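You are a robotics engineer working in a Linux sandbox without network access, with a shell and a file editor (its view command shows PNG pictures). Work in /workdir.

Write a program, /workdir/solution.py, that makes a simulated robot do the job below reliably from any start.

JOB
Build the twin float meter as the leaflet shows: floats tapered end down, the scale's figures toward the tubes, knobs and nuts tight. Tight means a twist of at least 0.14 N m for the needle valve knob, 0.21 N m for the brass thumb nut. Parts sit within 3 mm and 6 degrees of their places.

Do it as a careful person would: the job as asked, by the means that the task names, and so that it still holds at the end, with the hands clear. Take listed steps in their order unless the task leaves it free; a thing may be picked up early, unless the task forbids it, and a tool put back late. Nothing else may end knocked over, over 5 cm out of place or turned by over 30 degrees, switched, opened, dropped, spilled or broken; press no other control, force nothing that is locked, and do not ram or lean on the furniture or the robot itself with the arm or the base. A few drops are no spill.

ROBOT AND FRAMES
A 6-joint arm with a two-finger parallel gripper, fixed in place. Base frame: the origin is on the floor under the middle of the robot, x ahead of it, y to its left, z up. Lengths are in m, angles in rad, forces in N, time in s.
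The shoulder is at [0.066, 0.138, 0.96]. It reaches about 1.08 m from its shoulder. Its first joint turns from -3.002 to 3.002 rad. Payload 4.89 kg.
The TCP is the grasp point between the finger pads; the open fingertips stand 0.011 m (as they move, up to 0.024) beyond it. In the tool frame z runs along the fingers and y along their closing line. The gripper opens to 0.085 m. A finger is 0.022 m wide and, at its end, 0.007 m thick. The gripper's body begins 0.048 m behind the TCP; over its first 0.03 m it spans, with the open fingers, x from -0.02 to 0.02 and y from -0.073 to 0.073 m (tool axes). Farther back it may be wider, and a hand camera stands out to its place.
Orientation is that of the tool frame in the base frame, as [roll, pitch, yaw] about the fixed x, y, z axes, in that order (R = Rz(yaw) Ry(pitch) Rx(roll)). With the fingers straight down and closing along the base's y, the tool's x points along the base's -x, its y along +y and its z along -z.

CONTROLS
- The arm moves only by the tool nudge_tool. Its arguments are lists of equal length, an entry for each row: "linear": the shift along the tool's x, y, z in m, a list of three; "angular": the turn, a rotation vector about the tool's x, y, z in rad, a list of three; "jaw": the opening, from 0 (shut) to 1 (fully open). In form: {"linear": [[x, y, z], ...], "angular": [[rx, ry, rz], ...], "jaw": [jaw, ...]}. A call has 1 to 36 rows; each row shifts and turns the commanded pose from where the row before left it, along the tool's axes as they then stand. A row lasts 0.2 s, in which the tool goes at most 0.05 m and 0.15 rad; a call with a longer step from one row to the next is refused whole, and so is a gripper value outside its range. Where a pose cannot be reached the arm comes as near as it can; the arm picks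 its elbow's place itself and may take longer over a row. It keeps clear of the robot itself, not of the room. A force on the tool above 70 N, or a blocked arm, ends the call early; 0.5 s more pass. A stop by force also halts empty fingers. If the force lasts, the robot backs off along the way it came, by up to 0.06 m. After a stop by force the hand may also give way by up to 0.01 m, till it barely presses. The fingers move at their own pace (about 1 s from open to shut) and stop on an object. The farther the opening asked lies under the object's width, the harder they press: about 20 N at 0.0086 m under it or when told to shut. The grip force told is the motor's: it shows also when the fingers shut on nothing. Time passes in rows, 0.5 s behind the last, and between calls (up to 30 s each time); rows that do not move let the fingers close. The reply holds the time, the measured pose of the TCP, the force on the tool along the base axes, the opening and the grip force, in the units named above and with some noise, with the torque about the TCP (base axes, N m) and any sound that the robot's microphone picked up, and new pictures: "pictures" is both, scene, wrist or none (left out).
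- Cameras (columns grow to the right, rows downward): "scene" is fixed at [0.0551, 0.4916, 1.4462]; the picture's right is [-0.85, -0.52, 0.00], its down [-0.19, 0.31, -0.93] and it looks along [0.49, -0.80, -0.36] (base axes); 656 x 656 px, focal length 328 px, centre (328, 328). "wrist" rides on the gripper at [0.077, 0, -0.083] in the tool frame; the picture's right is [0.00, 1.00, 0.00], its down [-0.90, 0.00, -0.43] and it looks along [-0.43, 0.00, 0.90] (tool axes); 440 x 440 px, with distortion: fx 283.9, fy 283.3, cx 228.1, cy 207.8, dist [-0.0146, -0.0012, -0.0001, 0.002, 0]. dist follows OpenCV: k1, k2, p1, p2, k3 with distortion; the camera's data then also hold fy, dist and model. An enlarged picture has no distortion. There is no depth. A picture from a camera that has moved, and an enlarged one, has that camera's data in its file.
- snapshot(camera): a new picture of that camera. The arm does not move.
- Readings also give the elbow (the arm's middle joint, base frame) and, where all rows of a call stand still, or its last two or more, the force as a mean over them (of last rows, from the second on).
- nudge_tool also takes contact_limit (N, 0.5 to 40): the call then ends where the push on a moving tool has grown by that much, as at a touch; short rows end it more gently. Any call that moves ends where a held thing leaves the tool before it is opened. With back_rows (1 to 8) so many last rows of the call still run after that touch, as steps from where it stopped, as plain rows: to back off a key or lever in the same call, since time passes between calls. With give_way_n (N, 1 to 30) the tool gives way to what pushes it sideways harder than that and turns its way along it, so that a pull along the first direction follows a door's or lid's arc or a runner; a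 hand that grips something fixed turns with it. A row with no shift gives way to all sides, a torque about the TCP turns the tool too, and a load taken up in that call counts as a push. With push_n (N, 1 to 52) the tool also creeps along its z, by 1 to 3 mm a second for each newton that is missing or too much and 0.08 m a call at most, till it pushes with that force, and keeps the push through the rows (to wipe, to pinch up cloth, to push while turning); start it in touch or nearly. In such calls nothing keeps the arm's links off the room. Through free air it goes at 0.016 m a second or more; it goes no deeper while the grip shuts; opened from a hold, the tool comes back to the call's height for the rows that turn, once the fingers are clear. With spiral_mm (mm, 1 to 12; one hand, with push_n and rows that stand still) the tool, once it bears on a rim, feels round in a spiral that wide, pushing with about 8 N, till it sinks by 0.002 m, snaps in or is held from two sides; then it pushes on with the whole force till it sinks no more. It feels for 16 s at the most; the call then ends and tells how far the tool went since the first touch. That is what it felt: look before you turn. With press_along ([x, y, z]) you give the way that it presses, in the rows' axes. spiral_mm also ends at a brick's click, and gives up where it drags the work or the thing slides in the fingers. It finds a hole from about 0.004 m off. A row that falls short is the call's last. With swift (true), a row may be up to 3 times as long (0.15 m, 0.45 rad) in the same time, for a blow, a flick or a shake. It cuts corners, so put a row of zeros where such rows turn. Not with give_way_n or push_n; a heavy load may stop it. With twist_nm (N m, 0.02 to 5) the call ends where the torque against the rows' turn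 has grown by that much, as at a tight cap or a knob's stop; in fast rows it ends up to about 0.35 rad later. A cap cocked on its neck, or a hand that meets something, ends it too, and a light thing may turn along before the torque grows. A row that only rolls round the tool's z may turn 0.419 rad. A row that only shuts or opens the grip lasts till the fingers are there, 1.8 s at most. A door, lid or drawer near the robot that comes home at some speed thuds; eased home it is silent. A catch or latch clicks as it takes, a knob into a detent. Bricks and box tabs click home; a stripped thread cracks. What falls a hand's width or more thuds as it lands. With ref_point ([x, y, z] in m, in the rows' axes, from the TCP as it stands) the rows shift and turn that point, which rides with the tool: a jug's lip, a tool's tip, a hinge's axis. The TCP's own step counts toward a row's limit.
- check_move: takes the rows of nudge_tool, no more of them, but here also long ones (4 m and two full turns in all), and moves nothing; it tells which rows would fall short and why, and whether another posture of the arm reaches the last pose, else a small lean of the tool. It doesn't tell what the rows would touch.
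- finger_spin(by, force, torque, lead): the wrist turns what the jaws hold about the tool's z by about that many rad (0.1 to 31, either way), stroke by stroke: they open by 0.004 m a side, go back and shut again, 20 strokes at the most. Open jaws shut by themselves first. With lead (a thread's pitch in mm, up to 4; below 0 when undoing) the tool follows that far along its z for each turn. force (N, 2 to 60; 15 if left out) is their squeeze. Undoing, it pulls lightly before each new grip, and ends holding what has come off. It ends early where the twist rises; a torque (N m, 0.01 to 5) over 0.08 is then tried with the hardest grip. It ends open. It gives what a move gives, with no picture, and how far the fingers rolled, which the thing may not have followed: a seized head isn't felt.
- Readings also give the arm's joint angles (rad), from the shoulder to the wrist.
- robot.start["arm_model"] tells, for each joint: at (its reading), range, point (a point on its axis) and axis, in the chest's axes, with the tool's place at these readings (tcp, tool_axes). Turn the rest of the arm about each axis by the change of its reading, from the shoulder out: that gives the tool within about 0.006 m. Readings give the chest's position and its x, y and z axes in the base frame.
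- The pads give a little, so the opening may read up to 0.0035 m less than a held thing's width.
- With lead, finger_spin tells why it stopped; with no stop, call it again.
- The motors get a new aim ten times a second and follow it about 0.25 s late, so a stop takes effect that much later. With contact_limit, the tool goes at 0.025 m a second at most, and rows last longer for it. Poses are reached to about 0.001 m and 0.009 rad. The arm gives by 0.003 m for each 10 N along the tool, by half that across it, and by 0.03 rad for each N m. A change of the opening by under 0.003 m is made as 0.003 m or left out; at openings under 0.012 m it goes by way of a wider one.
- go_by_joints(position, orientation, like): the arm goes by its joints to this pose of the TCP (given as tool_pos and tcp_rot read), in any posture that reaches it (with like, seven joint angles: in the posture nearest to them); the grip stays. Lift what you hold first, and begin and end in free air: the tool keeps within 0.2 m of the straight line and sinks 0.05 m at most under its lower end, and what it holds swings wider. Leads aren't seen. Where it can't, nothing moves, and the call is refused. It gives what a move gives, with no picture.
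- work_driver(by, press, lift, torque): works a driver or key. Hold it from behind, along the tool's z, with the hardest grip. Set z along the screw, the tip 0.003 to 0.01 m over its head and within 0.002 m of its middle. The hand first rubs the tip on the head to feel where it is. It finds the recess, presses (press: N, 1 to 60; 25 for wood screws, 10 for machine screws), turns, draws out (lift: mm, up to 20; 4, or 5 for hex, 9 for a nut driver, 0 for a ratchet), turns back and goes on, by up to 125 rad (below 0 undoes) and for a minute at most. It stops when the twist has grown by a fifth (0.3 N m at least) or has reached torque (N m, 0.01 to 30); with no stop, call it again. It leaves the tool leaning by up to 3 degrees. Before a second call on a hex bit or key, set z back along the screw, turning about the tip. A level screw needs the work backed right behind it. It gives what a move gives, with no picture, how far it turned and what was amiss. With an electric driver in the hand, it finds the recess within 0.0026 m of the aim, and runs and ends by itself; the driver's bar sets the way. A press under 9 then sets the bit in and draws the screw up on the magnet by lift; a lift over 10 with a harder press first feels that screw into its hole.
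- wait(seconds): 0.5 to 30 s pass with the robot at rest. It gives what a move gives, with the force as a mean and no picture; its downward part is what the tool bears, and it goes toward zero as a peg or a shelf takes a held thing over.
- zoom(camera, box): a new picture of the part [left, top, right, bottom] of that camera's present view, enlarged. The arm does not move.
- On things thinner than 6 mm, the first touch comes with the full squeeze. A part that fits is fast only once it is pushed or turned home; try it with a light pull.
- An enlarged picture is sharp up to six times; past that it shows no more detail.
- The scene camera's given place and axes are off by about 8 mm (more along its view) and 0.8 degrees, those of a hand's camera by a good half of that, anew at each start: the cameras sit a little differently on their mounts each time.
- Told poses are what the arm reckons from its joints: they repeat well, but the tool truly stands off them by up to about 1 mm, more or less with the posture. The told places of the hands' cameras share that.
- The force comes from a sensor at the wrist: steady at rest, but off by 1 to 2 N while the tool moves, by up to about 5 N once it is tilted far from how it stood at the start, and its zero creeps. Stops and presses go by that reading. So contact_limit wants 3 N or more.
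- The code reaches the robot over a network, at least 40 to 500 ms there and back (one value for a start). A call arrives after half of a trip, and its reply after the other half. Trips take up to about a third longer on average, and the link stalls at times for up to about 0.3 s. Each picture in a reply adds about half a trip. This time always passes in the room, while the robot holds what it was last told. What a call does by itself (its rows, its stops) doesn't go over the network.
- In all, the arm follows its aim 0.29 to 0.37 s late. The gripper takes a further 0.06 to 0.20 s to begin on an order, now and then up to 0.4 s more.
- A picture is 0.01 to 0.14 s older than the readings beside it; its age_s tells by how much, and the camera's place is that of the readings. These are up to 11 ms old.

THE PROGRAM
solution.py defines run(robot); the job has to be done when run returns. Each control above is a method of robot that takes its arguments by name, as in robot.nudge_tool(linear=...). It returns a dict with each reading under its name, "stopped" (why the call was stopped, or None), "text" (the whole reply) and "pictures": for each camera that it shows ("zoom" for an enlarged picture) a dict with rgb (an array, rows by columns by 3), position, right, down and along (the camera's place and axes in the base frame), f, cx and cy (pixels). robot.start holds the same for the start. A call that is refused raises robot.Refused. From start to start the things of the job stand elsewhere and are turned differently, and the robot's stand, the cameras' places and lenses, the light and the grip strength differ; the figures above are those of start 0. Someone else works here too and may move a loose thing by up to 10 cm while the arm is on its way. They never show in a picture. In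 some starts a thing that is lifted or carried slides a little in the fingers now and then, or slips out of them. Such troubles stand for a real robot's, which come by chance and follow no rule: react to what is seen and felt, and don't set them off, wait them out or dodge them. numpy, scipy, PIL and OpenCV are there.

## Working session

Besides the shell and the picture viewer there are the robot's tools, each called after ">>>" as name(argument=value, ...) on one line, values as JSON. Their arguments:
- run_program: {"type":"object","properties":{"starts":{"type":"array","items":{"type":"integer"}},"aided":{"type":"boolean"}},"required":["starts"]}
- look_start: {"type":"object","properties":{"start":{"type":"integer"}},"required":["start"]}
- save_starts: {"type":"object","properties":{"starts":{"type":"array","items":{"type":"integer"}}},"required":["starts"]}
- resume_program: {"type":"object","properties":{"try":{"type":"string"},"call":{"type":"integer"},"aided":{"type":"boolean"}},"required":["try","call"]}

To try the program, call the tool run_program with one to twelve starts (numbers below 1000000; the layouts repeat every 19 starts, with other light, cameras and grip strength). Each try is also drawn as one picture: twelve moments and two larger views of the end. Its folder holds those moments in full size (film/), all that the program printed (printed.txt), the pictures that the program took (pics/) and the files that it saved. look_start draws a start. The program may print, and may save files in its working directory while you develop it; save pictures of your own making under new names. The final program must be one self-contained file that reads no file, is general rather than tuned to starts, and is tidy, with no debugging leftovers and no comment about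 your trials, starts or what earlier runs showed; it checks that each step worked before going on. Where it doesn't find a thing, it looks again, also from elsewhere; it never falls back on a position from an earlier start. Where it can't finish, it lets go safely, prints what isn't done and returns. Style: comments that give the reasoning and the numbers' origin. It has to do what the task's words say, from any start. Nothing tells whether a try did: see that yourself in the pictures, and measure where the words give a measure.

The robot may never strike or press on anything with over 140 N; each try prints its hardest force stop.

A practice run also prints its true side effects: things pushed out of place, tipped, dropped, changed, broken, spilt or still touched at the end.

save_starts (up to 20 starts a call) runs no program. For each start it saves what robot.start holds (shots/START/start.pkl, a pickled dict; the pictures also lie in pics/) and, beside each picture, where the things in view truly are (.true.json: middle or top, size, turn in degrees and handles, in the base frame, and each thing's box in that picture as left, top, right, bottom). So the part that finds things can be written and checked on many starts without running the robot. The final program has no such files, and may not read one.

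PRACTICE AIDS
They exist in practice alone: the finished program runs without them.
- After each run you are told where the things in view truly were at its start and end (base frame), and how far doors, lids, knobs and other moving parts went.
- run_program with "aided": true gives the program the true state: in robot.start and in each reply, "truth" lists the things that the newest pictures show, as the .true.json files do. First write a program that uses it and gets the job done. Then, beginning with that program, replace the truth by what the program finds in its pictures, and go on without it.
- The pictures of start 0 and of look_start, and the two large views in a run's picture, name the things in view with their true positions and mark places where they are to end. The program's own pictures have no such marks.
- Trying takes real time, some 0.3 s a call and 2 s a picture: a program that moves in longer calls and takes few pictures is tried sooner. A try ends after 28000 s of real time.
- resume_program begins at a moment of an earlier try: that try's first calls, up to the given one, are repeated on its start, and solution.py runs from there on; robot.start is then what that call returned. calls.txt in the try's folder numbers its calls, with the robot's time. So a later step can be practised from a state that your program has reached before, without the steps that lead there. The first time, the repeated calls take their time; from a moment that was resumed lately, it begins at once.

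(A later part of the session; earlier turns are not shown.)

```bash
cd /workdir; cat dev/x_hover.py; cat dev/x_drop.py | head -80; python3 -c "import ast;ast.parse(open('solution.py').read())"
```

```text
# stress: lets go of parts just over their seats; puts bushes in sideways or on their heads
HOV=dict(due=False,rng=None)
def truth_of(name,B): return [(np.round(B.local(t['centre'])/MM).tolist(),t['tilt']) for t in SPY[0].T.values() if name in t['name']]
_homing=Hands.homing
def homing(self,goal):
    if HOV['due'] and np.linalg.norm((goal.p-self.world.base.pose.p)[:2])<0.07:
        HOV['due']=False;arm=self.arm;r=HOV['rng']
        d=r.uniform(0,1)**1.5*6*MM*heading(r.uniform(0,6.28))+r.uniform(0,8)*MM*EZ
        arm.line(arm.aim.shifted(d),0.005,contact_limit=5);say('DROP',self.world.held.name,mm(d))
        g=arm.gap;arm.set_gap(g+6*MM);arm.rise(15*MM);arm.set_gap(0)
        raise Trouble('dropped on purpose')
    return _homing(self,goal)
Hands.homing=homing
_locate=Job.locate
def locate(self,part,step,last):
    ok=_locate(self,part,step,last);B=self.world.base.pose
    say('LOCATED',part.on_base is not None,None if part.pose is None else (np.round(B.local(part.middle)/MM).tolist(),round(np.degrees(angle(part.pose.axis,EZ)))),'true',truth_of(part.name,B));return ok
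Job.locate=locate
def jobrun(self):
    n=layout(self.world.robot);say('layout',n);w=self.world
    rng=HOV['rng']=np.random.default_rng(int(w.robot.start['pictures']['wrist']['rgb'].sum())+SEED)
    Screwing.__enter__=lambda s:s;Screwing.__exit__=lambda s,*a:None;Screwing.screw_in=Screwing.tighten=lambda s:None
    for s in STEPS:
        if s.kind in THREADS: s.end=s.release
    CAP[0]=DROPCAP;self.finder.find_fixtures();report(self);skip={10,11}
    for i,step in enumerate(STEPS):
        if i in skip: continue
        say('=====',step.kind.name);HOV['due']=False
        try:
            if i in (2,3) and (i+n)%2:
                k=step.kind;p=[p for p in w.parts if p.kind is k][0]
                R=turn(rng.uniform(0,6.28)*EZ)@turn((np.pi if n%3==0 else np.pi/2)*EX);P=Pose(step.end(k.shape.middle)-R@k.shape.middle,R)
                P=P.shifted((step.end.p[2]-P(k.hull)[:,2].min())*EZ);seat=Seat([k],P,w.base,8)
                try:
                    for _ in range(4):
                        done=self.hands.advance(p,seat);last=p.middle;p.pose=None
                        if done: break
                        self.finder.find(p,last)
                except Trouble as e: say('TROUBLE forcing',e);last=self.hands.recover(p);p.pose=None
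                say('FORCED');self.locate(p,step,last)
                if p.on_base is not None: say('MOUNTED WRONGLY?');continue
            else: HOV['due']=rng.random()<(0.5 if i in (0,1,4,5,6,7) else 1)
            self.fit_part(step);say('FITTED',truth_of(step.kind.name,w.base.pose))
        except Trouble as e:
            say('FAILED',step.kind.name,e);skip|=set(NEEDS.get(i,[]))
            for p in [p for p in w.parts if p.kind is step.kind and p.pose is None][:1]: w.parts.remove(p)
Job.run=jobrun
# stress: lets go of parts on the way, in the layouts of DROPS
import os
DROP=dict(on=False,rng=None,due=None)
_pass=World.pass_through
def pass_through(self,corners,**o):
    if self.held is not None and DROP['due'] is not None:
        poses=[q for a,b in zip(corners,corners[1:]) for q in self.arm.linkage.way(a,b,0.04,0.14)]
        if DROP['due']<len(poses):
            arm=self.arm;k=DROP['due'];DROP['due']=None
            arm.follow(poses[:k+1],rest=0);P=arm.pose@self.in_hand
            say('DROP',self.held.name,'from',np.round(self.base.pose.local(P.p)/MM).tolist())
            arm.set_gap(min(arm.gap+6*MM,FULL_GAP));arm.set_gap(0)
            raise Trouble('dropped on purpose')
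        DROP['due']-=len(poses)
    _pass(self,corners,**o)
World.pass_through=pass_through
NEEDS={2:[4,6,8,12,13,14],3:[5,7,9,12,13,14],4:[6,8,12,13,14],5:[7,9,12,13,14],8:[12,13,14],9:[12,13,14],12:[13,14]}
_jobrun=Job.run
def jobrun(self):
    n=layout(self.world.robot);say('layout',n,os.getcwd())
    if n not in DROPS: return _jobrun(self)
    rng=np.random.default_rng(int(self.world.robot.start['pictures']['wrist']['rgb'].sum())+SEED)
    Screwing.__enter__=lambda s:s;Screwing.__exit__=lambda s,*a:None;Screwing.screw_in=Screwing.tighten=lambda s:None
    for s in STEPS:
        if s.kind in THREADS: s.end=s.release
    CAP[0]=DROPCAP;self.finder.find_fixtures();report(self);skip=set()
    for i,step in enumerate(STEPS):
        if i in skip: continue
        say('=====',step.kind.name);big=step.kind.plate or step.kind is HEAD
        DROP['due']=int(rng.integers(0,22 if step.kind.plate else 16)) if rng.random()<(0.9 if big else PDROP) else None
        try: self.fit_part(step)
        except Trouble as e:
            say('FAILED',step.kind.name,e);skip|=set(NEEDS.get(i,[]));DROP['due']=None
            for p in [p for p in self.world.parts if p.kind is step.kind and p.pose is None][:1]: self.world.parts.remove(p)
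Job.run=jobrun
_find=Finder.find
def find(self,part,last_seen=None):
    _find(self,part,last_seen)
    c=[t for t in SPY[0].T.values() if part.name in t['name']];B=self.world.base.pose
    say('FOUND',None if part.pose is None else (np.round(B.local(part.middle)/MM).tolist(),round(np.degrees(angle(part.pose.axis,EZ)))),'true',[(np.round(B.local(t['centre'])/MM).tolist(),t['tilt'],round((t['yaw']-np.degrees(B.yaw)+180)%360-180)) for t in c])
Finder.find=find
```

```bash
cd /workdir; cat dev/p85_hands.py
```

```text
# ------------------------------------------------------------------ handling

TOUCH = 4.0  # N: a light touch that is still well above the sensor's noise in motion
HOVER = 10 * MM
LEVEL_HAND = 1.0  # rad off the vertical, beyond which the camera tells little of where the base stands

# Where to try again (mm) when a part meets the rim. Round holes have about 1.3 mm of play and
# chamfer; a slot has 0.3 mm and no chamfer, but only the way across it matters at first.
ROUND_TRIES = [np.zeros(3)] + [1.8 * MM * heading(np.radians(a)) for a in (0, 180, 60, 240, 120, 300)]
SLOT_TRIES = [np.zeros(3)] + [s * y * MM * EY
                              for y in (0.45, 0.9, 0.2, 1.35, 0.7, *np.arange(1.8, 4.6, 0.45)) for s in (1, -1)]


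class Hands:
    """Takes parts up and puts them into seats, by sight and then by feel."""

    def __init__(self, world, finder):
        self.world, self.arm, self.finder, self.eyes = world, world.arm, finder, finder.eyes
        self.sag = 0.0  # how much lower the held part is felt to hang than it looks

    def holds(self, part):
        # The pads give, so the opening reads up to 3.5 mm under the width.
        return -3.5 * MM < self.arm.gap - part.kind.width < 2 * MM

    def check_hold(self):
        if not self.holds(self.world.held):
            raise Trouble("it slipped out of the fingers")

    def stopovers(self, part):
        """Where a part may be put down to be taken anew: upright if possible, else lying, else as it is."""
        kind, spot = part.kind, self.finder.free_spot(part)

        def on_bench(R, lift=0.0):
            R = turn(self.finder.bench.yaw * EZ) @ R
            return Seat([kind], rest(self.world, kind, Pose(spot - R @ kind.shape.middle, R)).shifted(lift * EZ))

        def lying(side):
            return [turn(yaw * EZ) @ turn(side * np.pi / 2 * EX) for yaw in np.radians((90, 270, 0, 180))]

        if not kind.plate:
            as_it_is = turn(-self.finder.bench.yaw * EZ) @ part.pose.R
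            return [on_bench(R) for R in [np.eye(3)] + lying(1) * kind.turned + [as_it_is]]
        holders = [holder for holder in self.world.holders if kind in holder.kinds
                   and all(other.distance(holder.pose((0, 0, 0.05))) > 3 * MM for other in self.world.standing(part))]
        slots = [Seat([kind], holder.local @ level_pose((0, 0, 0), yaw), holder.carrier, holder.depth / MM)
                 for holder in holders for yaw in (0, np.pi)]
        # The wrist can't always give it half a turn in one move, so it may be stood on its edge halfway.
        halfway = [on_bench(turn(s * np.pi / 2 * EZ)) for s in (-1, 1) if part.pose.axis[2] > 0.95]
        # It is laid face up if possible, and let go a little above the bench, so that the pads may reach round it.
        ways = lying(1) + lying(-1) if part.pose.R[2, 1] > 0.5 else lying(-1) + lying(1)
        return slots[:1] + halfway + slots[1:] + [on_bench(R, 6 * MM) for R in ways]

    def advance(self, part, seat):
        """Takes a part to its seat or, if no good grip suits both ends, a stage nearer. True if it is in."""
        def is_at(pose):
            return (np.linalg.norm(pose.p - part.pose.p) < 0.03 and angle(pose.axis, part.pose.axis) < 0.4
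                    and (part.kind is not SCALE or angle(pose.R[:, 1], part.pose.R[:, 1]) < 0.8))

        stopovers = self.stopovers(part)
        # Only those help that are better than where it is.
        useful = list(itertools.takewhile(lambda stopover: not is_at(stopover.pose), stopovers))
        slots, places = [s for s in useful if s.depth], [s for s in useful if not s.depth]
        # A move that costs 6 has a weak grip and passes within a millimetre or two of several things.
        # To stand up a plate that lies in the open costs 8 or 9.
        goals = [(seat, 3)] * bool(slots) + [(slot, 11.5) for slot in slots] + [(seat, 6)]
        for goal, limit in goals + [(goal, np.inf) for goal in places + slots + [seat]]:
            move = plan_move(self.world, part, goal.pose, limit)
            if move.take is not None:
                break
        else:
            self.shove(part)
            return False
        say("plan", "seat" if goal is seat else stopovers.index(goal), round(move.cost, 2), "grip", mm(move.grip.tool.p), round(np.degrees(angle(move.grip.tool.axis, -EZ))), "slant", round(np.degrees(angle(move.take.pose.axis, -EZ))))  #D
        if goal.carrier is self.world.base and angle(move.grip.tool.axis, -EZ) > LEVEL_HAND - 0.2:
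            self.finder.find_base()
        self.pick(part, move)
        for goal in [goal] + stopovers:
            with contextlib.suppress(NoWay):
                self.deliver(goal)
                return goal is seat
        raise Trouble("there is no room to put it down")

    def shove(self, part):
        """Pushes a part that can't be taken where it is toward more room, too lightly to drag the base along."""
        stroke = plan_shove(self.world, part, self.finder.margin)
        if stroke is None:
            raise NoWay("there is no room to take it")
        start, end = stroke
        self.world.travel(start.shifted(STANDOFF * EZ), 0)
        self.reach_down(start)
        self.arm.line(end, 0.003, contact_limit=TOUCH + 1)
        say("shove", mm(self.finder.bench.R.T @ (end.p - start.p)), mm(self.arm.pose.p - end.p), self.arm.force.round(1))  #D
        part.pose = part.pose.shifted(self.arm.pose.p - start.p)
        self.arm.rise(STANDOFF)

    def reach_down(self, goal):
        """Lowers the open fingers round a part. The force reading wavers while the tool moves, so
        only a second stop at the same height counts as a touch."""
        arm = self.arm
        arm.follow([goal.shifted(STANDOFF * EZ)], rest=0)
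        for _ in range(4):
            before = arm.pose.p[2]
            if arm.line(goal, 0.005, contact_limit=TOUCH + 1):
                return
            say("reach stop", mm(arm.pose.p - goal.p), arm.force.round(1))  #D
            if before - arm.pose.p[2] < 0.7 * MM:
                break
        if arm.pose.p[2] - goal.p[2] > 2 * MM:
            raise Trouble("the fingers met something on the way down")
        arm.rise(MM)

    def touch_down(self, take, width):
        """Feels for the floor beside a lying plate, and rises only by the reach that the fingers gain as they shut."""
        gain = (fingertip(self.arm.gap) - fingertip(width)) * take.axis[2]
        free = self.arm.line(take.shifted(-(gain + 3 * MM) * EZ), 0.001, contact_limit=TOUCH)
        say("touch down", free, mm(self.arm.pose.p - take.p), mm(gain), self.arm.force.round(1))  #D
        self.arm.line(take if free else self.arm.aim.shifted(gain * EZ), 0.002)

    def pick(self, part, move):
        world, arm, kind = self.world, self.arm, part.kind
        part.pose = move.start
        world.travel(move.take.pose.shifted(STANDOFF * EZ), move.take.gap)
        view = self.eyes.zoom(part.middle, kind.shape.size + 0.025)
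        seen = Finding(Evidence([view], world.standing(part)), [view], kind, part.pose,
                       (0, 0, 1e3, 1e4, 1e4, 1e4 * kind.turned), 4)
        say("hover", show(seen, self.finder.bench), mm(seen.middle - part.middle))  #D
        keep("hover", world, views=[view], part=part.name, pose=part.pose)  #D
        # In the hand's shadow the colours may fail; then the edges are enough, or that a known thing hides them.
        shows = seen.quality > 0.6 * SURE[kind.paint] or seen.support > 0.35 or seen.points < 6
        if not shows or np.linalg.norm(seen.middle - part.middle) > 5 * MM:
            raise Trouble("it isn't where it was seen")
        take, part.pose = seen.pose @ part.pose.inverse() @ move.take.pose, seen.pose
        world.failed.append(take)
        self.reach_down(take)
        if kind.plate and abs(part.pose.R[2, 1]) > 0.85:
            self.touch_down(take, kind.width)
        arm.set_gap(0)
        say("shut", mm(arm.gap), arm.reply["grip_force"], arm.force)  #D
        if not self.holds(part):
            shut = arm.gap
            arm.set_gap(max(move.take.gap, shut + 4 * MM))
            raise Trouble(f"the fingers shut to {shut / MM:.0f} mm")
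        # The pads have pushed the part to their middle and set it square between them.
        tool = part.pose.inverse() @ arm.pose
        closing = unit(tool.R[:, 1] * [1, 1, 0]) if kind.turned else np.round(tool.R[:, 1])
        tool = tool.turned(swing(tool.R[:, 1], closing), tool.p)
        world.held, world.in_hand, self.sag = part, tool.shifted(-closing * (closing @ tool.p)).inverse(), 0.0
        arm.rise(STANDOFF)
        self.check_hold()
        world.failed.clear()
        if not kind.plate:
            self.look_in_hand()

    def look_in_hand(self):
        """Corrects the held part's pose in the fingers. False if it has slid noticeably."""
        world, part, tool = self.world, self.world.held, self.arm.pose
        self.check_hold()
        shape, was = part.shape, tool @ world.in_hand
        view = self.eyes.zoom(was(shape.middle), shape.size + 0.012)
        others = [(thing.shape, thing.pose) for thing in world.standing() if thing.distance(was(shape.middle)) < 0.1]

        def refit(sinking, lean=None, pivot=tool.p):
            pose = was.shifted(-sinking * EZ)
            if lean is None:
                return Fit([view], shape, pose, (2, 2, 1.5, 1, 1, 0.8, 0.6), (1, 0.2, 8, 60, 40, 20),
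                           others, axes=tool.R)
            return Fit([view], shape, pose.turned(lean * tool.R[:, 1], pivot), (4, 3, 2, 2, 1.5, 1, 1, 0.8, 0.6),
                       (0, 0.2, 0, 20, 0, 10), others, 6, tool.R)

        # One picture tells little of depth and tilt, so the simplest account gets a lead:
        # it sits as gripped, or it has sunk straight down, or it has also swung between the pads.
        fit, slide = refit(0), min(np.ptp(part.kind.band), 25 * MM)
        sinkings = np.arange(0, slide, 2 * MM) if fit.support < WELL_SEEN else [0]
        leans = np.arange(-0.3, 0.31, 0.06) if shape.size > 0.1 else (0, -0.12, 0.12, -0.3, 0.3)
        accounts = ([(0.14, fit)] + [(0.1, refit(sinking)) for sinking in sinkings[1:]]
                    + [(0, refit(sinking, lean)) for sinking in sinkings[::3] for lean in leans])
        if shape.size < 0.1 and fit.support < WELL_SEEN:
            # A squat part may even have been taken another way up than it seemed to lie.
            accounts += [(0, refit(0, lean, was(shape.middle))) for lean in np.radians(range(30, 331, 15))]
        _, best = max(accounts, key=lambda a: a[0] + a[1].support * min(a[1].points / max(0.8 * fit.points, 1), 1)
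                      - 0.003 * np.linalg.norm(a[1].pose.p - was.p) / MM)
        say("inhand", round(fit.support, 2), fit.points, round(best.support, 2), best is fit, mm(tool.local(best.pose.p) - world.in_hand.p), np.degrees(turn_vector(best.pose.R @ was.R.T) @ tool.R).round(1), "gap", mm(self.arm.gap))  #D
        keep("inhand", world, views=[view], part=part.name, pose=was, fit=best.pose)  #D
        part.pose, world.in_hand = best.pose, tool.inverse() @ best.pose
        return apart(part.kind, best.pose, was) < 2.5 * MM

    def deliver(self, seat):
        """Brings the held part into a seat, and lets go only once it is in."""
        world, arm, part = self.world, self.arm, self.world.held
        slotted = part.kind.plate and seat.depth > 0
        keeps_face = np.array([True, False]) if part.kind is SCALE else True
        for _ in range(5):
            # On the bare bench the fingertips may touch first; the part then drops the last bit.
            place = seat.pose.shifted(2 * MM * EZ) if seat.depth == 0 else seat.pose
            stance = best_stance(world, Grip(part.kind, world.in_hand.inverse()), place, world.obstacles(), keeps_face)
            if stance.pose is None:
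                raise NoWay("there is no room for the hand")
            hover = stance.pose.shifted((seat.depth + HOVER + max(self.sag, 0)) * EZ)
            # Before the lines of a slot a plate's edges are easily mistaken, so it is looked at elsewhere.
            world.travel(self.over_bench(hover) if slotted else hover)
            if not self.look_in_hand():
                self.sag = 0.0
                continue
            if slotted:
                world.travel(hover)
            if seat.carrier is world.base and angle(hover.axis, -EZ) < LEVEL_HAND:
                before, seen = seat.pose, self.finder.check_base()
                if not seen:
                    self.finder.find_base()
                if np.linalg.norm(seat.pose.p - before.p) > 3 * MM:
                    continue
                if not seen:
                    world.travel(hover)
            home = self.homing(seat.pose.shifted(self.sag * EZ))
            if self.slot_in(home, seat) if slotted else self.feel_in(home, seat.depth, ROUND_TRIES):
                if part.kind in THREADS and seat.carrier is world.base:
                    self.start_thread(seat.pose.p)
                part.pose = arm.pose @ world.in_hand
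                arm.set_gap(stance.gap)
                world.held = None
                arm.rise(STANDOFF)
                return
        raise Trouble("it doesn't go into its place")

    def over_bench(self, pose):
        """The tool's pose shifted to where the held part hangs low over the bare bench, if there is room."""
        world = self.world
        shift = self.finder.free_spot(world.held) - (pose @ world.in_hand).p
        poses = (pose.shifted(shift + height * EZ) for height in np.arange(0.025, 0.2, 0.025))
        return next((p for p in poses if world.clearance(p, world.moving_balls(), world.obstacles()) > 10 * MM), pose)

    def homing(self, goal):
        """The tool's pose, nearest to its present one, at which the held part is at a goal."""
        now = self.arm.aim @ self.world.in_hand
        if self.world.held.kind.turned:
            R = turn(swing(now.axis, goal.axis)) @ now.R
        else:
            R = max(goal.R, goal.R @ turn(np.pi * EZ), key=lambda R: np.trace(R @ now.R.T))
        return Pose(goal.p, R) @ self.world.in_hand.inverse()

    def lower(self, height, force=TOUCH):
        """Lowers the held part till it rests, or the TCP is at a height. After each stop the arm
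        starts anew from where it is, so it follows a chamfer."""
        arm = self.arm
        for _ in range(8):
            before = arm.pose.p[2]
            free = arm.line(arm.aim.shifted((height - arm.aim.p[2]) * EZ), 0.002, contact_limit=force)
            say("  lower", free, mm(arm.pose.p[2] - height), arm.force.round(1), arm.torque.round(2), mm(arm.pose.p - arm.aim.p))  #D
            self.check_hold()
            if free or before - arm.pose.p[2] < 0.7 * MM:
                return

    def feel_in(self, home, depth, tries, beyond=3 * MM):
        """Lowers the part at places round the tool's pose `home`, till it sinks below the rim."""
        arm = self.arm
        for offset in tries:
            if arm.line(home.shifted(offset + (depth + 4 * MM) * EZ), 0.01, rest=1, contact_limit=2 * TOUCH):
                self.lower(home.p[2] - beyond)
            if arm.pose.p[2] - home.p[2] > depth + 2.5 * MM:
                # It touches above the rim, so it has slid in the fingers.
                say("touch above the rim", mm(arm.pose.p[2] - home.p[2]))  #D
                self.sag += arm.pose.p[2] - home.p[2] - depth
                arm.rise(HOVER)
                break
            if 3 * MM < arm.pose.p[2] - home.p[2] < depth - 8 * MM:
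                # It is in, but binds on a long way down, as the head does on the rods.
                self.lower(home.p[2] - beyond, 2 * TOUCH)
            say("feel", mm(offset), "above", mm(self.arm.pose.p[2] - home.p[2]), "off", mm((self.arm.pose @ self.world.in_hand).p - (home @ self.world.in_hand).p))  #D
            if arm.pose.p[2] - home.p[2] < max(depth / 2, depth - 8 * MM, 3 * MM):
                return True
            arm.rise(home.p[2] + depth + 4 * MM - arm.aim.p[2])
        return False

    def slot_in(self, home, seat):
        """Feeds a plate in by one corner, draws that to the slot's end, and rights the plate about it.

        So only the way across the slot has to be found; its walls then turn the plate square.
        """
        arm, slot, dip, in_base = self.arm, seat.pose, 6 * MM, seat.carrier is self.world.base
        # The base's place is known within a millimetre, a tray's within 2.5 mm; and a tray may be dragged along.
        inset, draw = (3 * MM, 9 * MM) if in_base else (5 * MM, 7.5 * MM)
        along, lift = slot.R[:, 0], seat.depth - dip
        corner = slot((40 * MM, 0, lift))
        tip = 0.11 * slot.R[:, 1]  # this keeps the other corner 2.8 mm above the rim
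        tipped = home.shifted(lift * EZ).turned(tip, corner).shifted(-inset * along)
        if not self.feel_in(tipped, dip, [slot.R @ offset for offset in SLOT_TRIES], beyond=0):
            return False
        if arm.line(arm.aim.shifted(draw * along), 0.001, contact_limit=TOUCH - 1) and in_base:
            # No end was met, so the corner is still above the rim.
            say("no slot end")  #D
            self.sag -= dip
            arm.rise(seat.depth)
            return False
        # The leaning edge meets the slot's end at the rim. In the base the arm's spring keeps it there; a tray yields.
        start = arm.aim
        pivot = (start @ tipped.inverse())(corner - inset * along) + (not in_base) * dip * EZ
        say("slot end", bool(arm.stopped), mm(slot.local(pivot)), arm.force.round(1))  #D
        arm.follow([start.turned(-t * tip, pivot) for t in np.arange(1, 9) / 8], contact_limit=2 * TOUCH)
        say("righted", bool(arm.stopped), arm.force.round(1), arm.torque.round(2), mm(slot.local((arm.pose @ self.world.in_hand).p)))  #D
        self.lower(home.p[2] - 6 * MM)
        say("slot above", mm(arm.pose.p[2] - home.p[2]))  #D
        if -4 * MM < arm.pose.p[2] - home.p[2] < seat.depth / 2:
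            return True
        if not in_base:
            # The other corner is on the rim, so the tray stands farther on.
            seat.carrier.pose = seat.carrier.pose.shifted(1.5 * MM * along)
        arm.rise(seat.depth)
        return False

    def start_thread(self, centre):
        """A first bit of a turn makes the thread catch, so that the part can't topple when it is let go."""
        world, arm = self.world, self.arm
        balls, obstacles = swept_balls(round(world.held.kind.width / MM) + 11, round(arm.gap / MM)), world.obstacles()
        poses = (arm.aim.turned(-a * EZ, centre) for a in np.arange(0.08, 0.5, 0.08))
        arm.follow(list(itertools.takewhile(lambda pose: world.clearance(pose, balls, obstacles) > 2 * MM, poses)))
        world.held.turning = 0.0
        say("start thread", arm.force.round(1), arm.torque.round(2))  #D

    def recover(self, part):
        """After a trouble, leaves the hand empty and clear. Gives the place where the part was last seen."""
        world, arm = self.world, self.arm
        if world.held is part and self.holds(part):
            arm.rise(STANDOFF)
            for stopover in self.stopovers(part):
                if world.held is part and self.holds(part):
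                    with contextlib.suppress(Trouble):
                        self.deliver(stopover)
        if world.held is part:
            part.pose = arm.pose @ world.in_hand
            if self.holds(part):
                with contextlib.suppress(Trouble):
                    self.lower(world.bench_height)
                arm.set_gap(arm.gap + 6 * MM)
            world.held = None
        arm.rise(STANDOFF)
        return np.r_[part.middle[:2], min(part.middle[2], world.floor(part.middle) + part.shape.size / 3)]
```

>>> run_program(starts=[204,207,210,211,227], aided=true)

```text
start 204: the program ran to its end; ended at 1626 s after 822 calls; force stops 0; side effects: none; picture: runs/029_start204/film.png
truly, at the start (base frame, m): wide tube bush middle [0.812, -0.118, 0.753], turned -102.0 degrees; wide sight tube middle [0.805, -0.2, 0.794], turned -12.0 degrees; wide float middle [0.864, -0.1, 0.755], turned -45.0 degrees; wide float stop middle [0.863, -0.267, 0.754], turned 156.0 degrees; narrow tube bush middle [0.991, -0.115, 0.753], turned -107.0 degrees; narrow sight tube middle [0.875, -0.207, 0.794], turned -132.0 degrees; narrow float middle [0.751, -0.155, 0.755], turned -13.0 degrees; narrow float stop middle [0.714, -0.012, 0.75], turned 70.0 degrees; scale plate middle [0.527, -0.578, 0.796], turned -140.0 degrees; splash guard middle [0.491, -0.536, 0.796], turned -140.0 degrees; head block middle [0.47, -0.454, 0.752], turned -141.0 degrees; needle valve knob middle [0.489, -0.323, 0.755], turned -31.0 degrees; brass thumb nut middle [0.404, -0.394, 0.752], turned 137.0 degrees; needle valve knob middle [0.396, -0.552, 0.759], turned 141.0 degrees; brass thumb nut middle [0.468, -0.63, 0.751], turned -147.0 degrees;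 frame parts tray middle [0.46, -0.499, 0.75], turned -140.0 degrees
truly, at the end (base frame, m): wide tube bush middle [0.688, -0.325, 0.781], turned 145.0 degrees; wide sight tube middle [0.688, -0.325, 0.83], turned 61.0 degrees; wide float middle [0.688, -0.325, 0.791], turned -13.0 degrees; wide float stop middle [0.688, -0.325, 0.882], turned 150.0 degrees; narrow tube bush middle [0.657, -0.357, 0.781], turned -120.0 degrees; narrow sight tube middle [0.657, -0.357, 0.83], turned -69.0 degrees; narrow float middle [0.658, -0.357, 0.791], turned 57.0 degrees; narrow float stop middle [0.657, -0.357, 0.882], turned 127.0 degrees; scale plate middle [0.527, -0.578, 0.796], turned -140.0 degrees; splash guard middle [0.491, -0.536, 0.796], turned -140.0 degrees; head block middle [0.673, -0.341, 0.9], turned 46.0 degrees; needle valve knob middle [0.659, -0.28, 0.802], turned -55.0 degrees; brass thumb nut middle [0.711, -0.303, 0.923], turned 103.0 degrees; needle valve knob middle [0.611, -0.328, 0.802], turned 77.0 degrees; brass thumb nut middle [0.635, -0.38, 0.923], turned -62.0 degrees; float meter base middle [0.667, -0.336, 0.832], turned -135.0 degrees
needle valve knob: dropped on purpose
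needle valve knob: the arm was stopped on its way: stopped in row 4: the held thing left the tool; the commanded pose is now the measured one
needle valve knob: it isn't where it was seen
wide tube bush: dropped on purpose
wide sight tube: dropped on purpose
wide float stop: dropped on purpose
narrow float stop: dropped on purpose
head block: dropped on purpose
brass thumb nut: dropped on purpose
brass thumb nut: the arm was stopped on its way: stopped in row 14: the held thing left the tool; the commanded pose is now the measured one
brass thumb nut: it slipped out of the fingers
brass thumb nut: dropped on purpose
The meter is built.

start 207: the program ran to its end; ended at 1760 s after 718 calls; force stops 0; side effects: none; picture: runs/029_start207/film.png
truly, at the start (base frame, m): wide tube bush middle [0.83, 0.013, 0.753], turned -43.0 degrees; wide sight tube middle [0.861, -0.124, 0.794], turned 56.0 degrees; wide float middle [0.607, -0.044, 0.751], turned 7.0 degrees; wide float stop middle [0.931, -0.043, 0.751], turned 40.0 degrees; narrow tube bush middle [0.831, -0.227, 0.749], turned -62.0 degrees; narrow sight tube middle [0.807, -0.168, 0.794], turned -135.0 degrees; narrow float middle [0.817, -0.117, 0.755], turned -147.0 degrees; narrow float stop middle [0.768, -0.216, 0.754], turned -16.0 degrees; scale plate middle [0.498, -0.548, 0.796], turned -138.0 degrees; splash guard middle [0.461, -0.506, 0.796], turned -138.0 degrees; head block middle [0.422, -0.435, 0.752], turned -132.0 degrees; needle valve knob middle [0.313, -0.337, 0.755], turned 154.0 degrees; brass thumb nut middle [0.368, -0.562, 0.751], turned -111.0 degrees; needle valve knob middle [0.412, -0.258, 0.755], turned -9.0 degrees; brass thumb nut middle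 [0.216, -0.445, 0.748], turned -126.0 degrees; frame parts tray middle [0.429, -0.47, 0.75], turned -138.0 degrees
truly, at the end (base frame, m): wide sight tube middle [0.654, -0.29, 0.83], turned 115.0 degrees; wide float stop middle [0.931, -0.043, 0.751], turned 40.0 degrees; narrow sight tube middle [0.622, -0.322, 0.83], turned -82.0 degrees; narrow float stop middle [0.768, -0.216, 0.754], turned -16.0 degrees; scale plate middle [0.498, -0.548, 0.796], turned -138.0 degrees; splash guard middle [0.461, -0.506, 0.796], turned -138.0 degrees; head block middle [0.422, -0.435, 0.752], turned -132.0 degrees; needle valve knob middle [0.577, -0.293, 0.802], turned -174.0 degrees; needle valve knob middle [0.625, -0.244, 0.802], turned -33.0 degrees; float meter leaflet middle [0.848, -0.425, 0.873], turned -132.0 degrees; tube parts tray middle [0.776, -0.08, 0.748], turned -135.0 degrees; float meter base middle [0.633, -0.3, 0.832], turned -135.0 degrees
needle valve knob: dropped on purpose
wide tube bush: dropped on purpose
wide sight tube: dropped on purpose
wide float: dropped on purpose
wide float: there is no room to take it
wide float: there is no room to take it
wide float: there is no room to take it
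wide float: there is no room to take it
wide float: there is no room to take it
wide float: there is no room to take it
wide float: there is no room to take it
wide float: there is no room to take it
wide float: there is no room to take it
wide float: there is no room to take it
wide float: there is no room to take it
narrow float: dropped on purpose
narrow float: there is no room to take it
narrow float: there is no room to take it
narrow float: there is no room to take it
narrow float: there is no room to take it
^^^^^^^^^^^^^^^^^^^^^^^^^^^
  File "solution.py", line 1728, in look
    return self.zoom(target, span)
           ~~~~~~~~~^^^^^^^^^^^^^^
  File "solution.py", line 2851, in zoom
    v=_zoom(self,target,span);v.number=SPY[0].n;v.tool=self.arm.pose;v.gap=self.arm.gap;return v
  File "solution.py", line 1699, in zoom
    reply = self.world.robot.zoom(camera="wrist", box=[column - half, row - half, column + half, row + half])
  File "solution.py", line 2841, in call
    if s.clock>CAP[0]: raise RuntimeError('time cap')
                       ^^^^^^^^^^^^^^^^^^^^^^^^^^^^^^
RuntimeError: time cap

start 210: the program ran to its end; ended at 1471 s after 725 calls; force stops 0; side effects: none; picture: runs/029_start210/film.png
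truly, at the start (base frame, m): wide tube bush middle [0.787, -0.047, 0.753], turned -60.0 degrees; wide sight tube middle [0.68, -0.129, 0.794], turned 157.0 degrees; wide float middle [0.721, -0.148, 0.755], turned -23.0 degrees; wide float stop middle [0.917, -0.095, 0.75], turned -142.0 degrees; narrow tube bush middle [0.628, -0.022, 0.749], turned 92.0 degrees; narrow sight tube middle [0.77, -0.215, 0.794], turned -133.0 degrees; narrow float middle [0.757, 0.065, 0.751], turned -93.0 degrees; narrow float stop middle [0.719, -0.252, 0.754], turned -57.0 degrees; scale plate middle [0.458, -0.565, 0.796], turned -137.0 degrees; splash guard middle [0.419, -0.524, 0.796], turned -137.0 degrees; head block middle [0.404, -0.422, 0.752], turned -47.0 degrees; needle valve knob middle [0.443, -0.359, 0.755], turned 78.0 degrees; brass thumb nut middle [0.393, -0.3, 0.75], turned 123.0 degrees; needle valve knob middle [0.289, -0.585, 0.755], turned 146.0 degrees; brass thumb nut middle [0.319, -0.4, 0.751], turned 135.0 degrees
truly, at the end (base frame, m): wide tube bush middle [0.598, -0.319, 0.781], turned 161.0 degrees; wide sight tube middle [0.599, -0.32, 0.83], turned -131.0 degrees; wide float middle [0.598, -0.32, 0.791], turned 74.0 degrees; wide float stop middle [0.599, -0.32, 0.882], turned 72.0 degrees; narrow tube bush middle [0.571, -0.353, 0.781], turned 132.0 degrees; narrow sight tube middle [0.571, -0.352, 0.83], turned 152.0 degrees; narrow float middle [0.571, -0.353, 0.791], turned 108.0 degrees; narrow float stop middle [0.572, -0.353, 0.882], turned -94.0 degrees; scale plate middle [0.458, -0.565, 0.796], turned -137.0 degrees; splash guard middle [0.419, -0.524, 0.796], turned -137.0 degrees; head block middle [0.657, -0.449, 0.757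], turned 41.0 degrees; needle valve knob middle [0.564, -0.276, 0.802], turned 50.0 degrees; brass thumb nut middle [0.393, -0.3, 0.75], turned 123.0 degrees; needle valve knob middle [0.522, -0.33, 0.802], turned -160.0 degrees; brass thumb nut middle [0.319, -0.4, 0.751], turned 135.0 degrees; float meter base middle [0.578, -0.331, 0.832], turned -128.0 degrees
narrow tube bush: dropped on purpose
wide sight tube: dropped on purpose
narrow sight tube: dropped on purpose
wide float: dropped on purpose
narrow float: dropped on purpose
wide float stop: dropped on purpose
narrow float stop: dropped on purpose
head block: dropped on purpose
head block: the fingers met something on the way down
head block: the fingers met something on the way down
The meter is built.

start 211: the program ran to its end; ended at 1545 s after 661 calls; force stops 0; side effects: none; picture: runs/029_start211/film.png
truly, at the start (base frame, m): wide tube bush middle [0.664, -0.258, 0.753], turned 81.0 degrees; wide sight tube middle [0.828, -0.076, 0.79], turned 134.0 degrees; wide float middle [0.617, -0.19, 0.755], turned -134.0 degrees; wide float stop middle [0.481, -0.125, 0.75], turned -42.0 degrees; narrow tube bush middle [0.865, -0.126, 0.749], turned 31.0 degrees; narrow sight tube middle [0.701, -0.203, 0.794], turned -135.0 degrees; narrow float middle [0.61, -0.243, 0.751], turned 116.0 degrees; narrow float stop middle [0.67, -0.168, 0.754], turned -32.0 degrees; scale plate middle [0.393, -0.548, 0.796], turned -135.0 degrees; splash guard middle [0.353, -0.508, 0.796], turned -135.0 degrees; head block middle [0.334, -0.409, 0.752], turned 74.0 degrees; needle valve knob middle [0.416, -0.442, 0.759], turned -8.0 degrees; brass thumb nut middle [0.172, -0.423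, 0.75], turned 17.0 degrees; needle valve knob middle [0.243, -0.604, 0.753], turned -48.0 degrees; brass thumb nut middle [0.249, -0.331, 0.748], turned -134.0 degrees; frame parts tray middle [0.32, -0.473, 0.75], turned -135.0 degrees
truly, at the end (base frame, m): wide tube bush middle [0.548, -0.326, 0.781], turned 69.0 degrees; wide sight tube middle [0.548, -0.326, 0.83], turned 27.0 degrees; wide float middle [0.549, -0.326, 0.791], turned 146.0 degrees; wide float stop middle [0.548, -0.325, 0.882], turned -63.0 degrees; narrow tube bush middle [0.517, -0.358, 0.781], turned 55.0 degrees; narrow sight tube middle [0.517, -0.358, 0.83], turned -75.0 degrees; narrow float middle [0.518, -0.357, 0.791], turned 84.0 degrees; narrow float stop middle [0.517, -0.358, 0.882], turned -116.0 degrees; scale plate middle [0.393, -0.548, 0.796], turned -135.0 degrees; splash guard middle [0.353, -0.508, 0.796], turned -135.0 degrees; head block middle [0.532, -0.342, 0.9], turned 45.0 degrees; needle valve knob middle [0.519, -0.28, 0.802], turned 27.0 degrees; brass thumb nut middle [0.494, -0.38, 0.923], turned -159.0 degrees; needle valve knob middle [0.471, -0.328, 0.802], turned 129.0 degrees; brass thumb nut middle [0.571, -0.303, 0.923], turned -119.0 degrees; float meter base middle [0.527, -0.336, 0.832], turned -135.0 degrees
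needle valve knob: dropped on purpose
needle valve knob: dropped on purpose
narrow tube bush: dropped on purpose
narrow float: dropped on purpose
wide float stop: dropped on purpose
narrow float stop: dropped on purpose
head block: dropped on purpose
brass thumb nut: dropped on purpose
brass thumb nut: dropped on purpose
brass thumb nut: it isn't seen in its place
The meter is built.

start 227: the program ran to its end; ended at 1319 s after 718 calls; force stops 0; side effects: fm nut0 on the floor; fm nut1 on the floor; picture: runs/029_start227/film.png
truly, at the start (base frame, m): wide tube bush middle [0.685, -0.358, 0.753], turned 140.0 degrees; wide sight tube middle [0.768, -0.306, 0.794], turned 25.0 degrees; wide float middle [0.631, -0.24, 0.755], turned -168.0 degrees; wide float stop middle [0.674, -0.051, 0.75], turned 90.0 degrees; narrow tube bush middle [0.753, -0.164, 0.753], turned 154.0 degrees; narrow sight tube middle [0.735, -0.342, 0.794], turned -140.0 degrees; narrow float middle [0.55, -0.182, 0.751], turned 158.0 degrees; narrow float stop middle [0.691, -0.172, 0.754], turned 41.0 degrees; scale plate middle [0.415, -0.658, 0.796], turned -135.0 degrees; splash guard middle [0.375, -0.619, 0.796], turned -135.0 degrees; head block middle [0.329, -0.572, 0.752], turned -135.0 degrees; needle valve knob middle [0.249, -0.509, 0.759], turned -153.0 degrees; brass thumb nut middle [0.193, -0.578, 0.751], turned -4.0 degrees; needle valve knob middle [0.3, -0.421, 0.755], turned -71.0 degrees; tube parts tray middle [0.711, -0.252, 0.748], turned -140.0 degrees
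truly, at the end (base frame, m): wide tube bush middle [0.584, -0.432, 0.781], turned 96.0 degrees; wide sight tube middle [0.584, -0.432, 0.83], turned -17.0 degrees; wide float middle [0.583, -0.433, 0.791], turned 141.0 degrees; wide float stop middle [0.584, -0.432, 0.882], turned -1.0 degrees; narrow tube bush middle [0.553, -0.464, 0.781], turned 136.0 degrees; narrow sight tube middle [0.552, -0.463, 0.83], turned 130.0 degrees; narrow float middle [0.551, -0.464, 0.791], turned 81.0 degrees; narrow float stop middle [0.552, -0.464, 0.882], turned -45.0 degrees; scale plate middle [0.415, -0.659, 0.796], turned -135.0 degrees; splash guard middle [0.375, -0.619, 0.796], turned -135.0 degrees; head block middle [0.568, -0.448, 0.9], turned 45.0 degrees; needle valve knob middle [0.506, -0.434, 0.802], turned -104.0 degrees; needle valve knob middle [0.554, -0.386, 0.802], turned -86.0 degrees; float meter base middle [0.562, -0.442, 0.832], turned -135.0 degrees; tube parts tray middle [0.711, -0.251, 0.748], turned -140.0 degrees
needle valve knob: dropped on purpose
needle valve knob: dropped on purpose
narrow tube bush: dropped on purpose
wide sight tube: it slipped out of the fingers
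narrow sight tube: dropped on purpose
wide float: dropped on purpose
narrow float: dropped on purpose
wide float stop: dropped on purpose
narrow float stop: dropped on purpose
head block: dropped on purpose
brass thumb nut: dropped on purpose
brass thumb nut: dropped on purpose
The meter is built.
```

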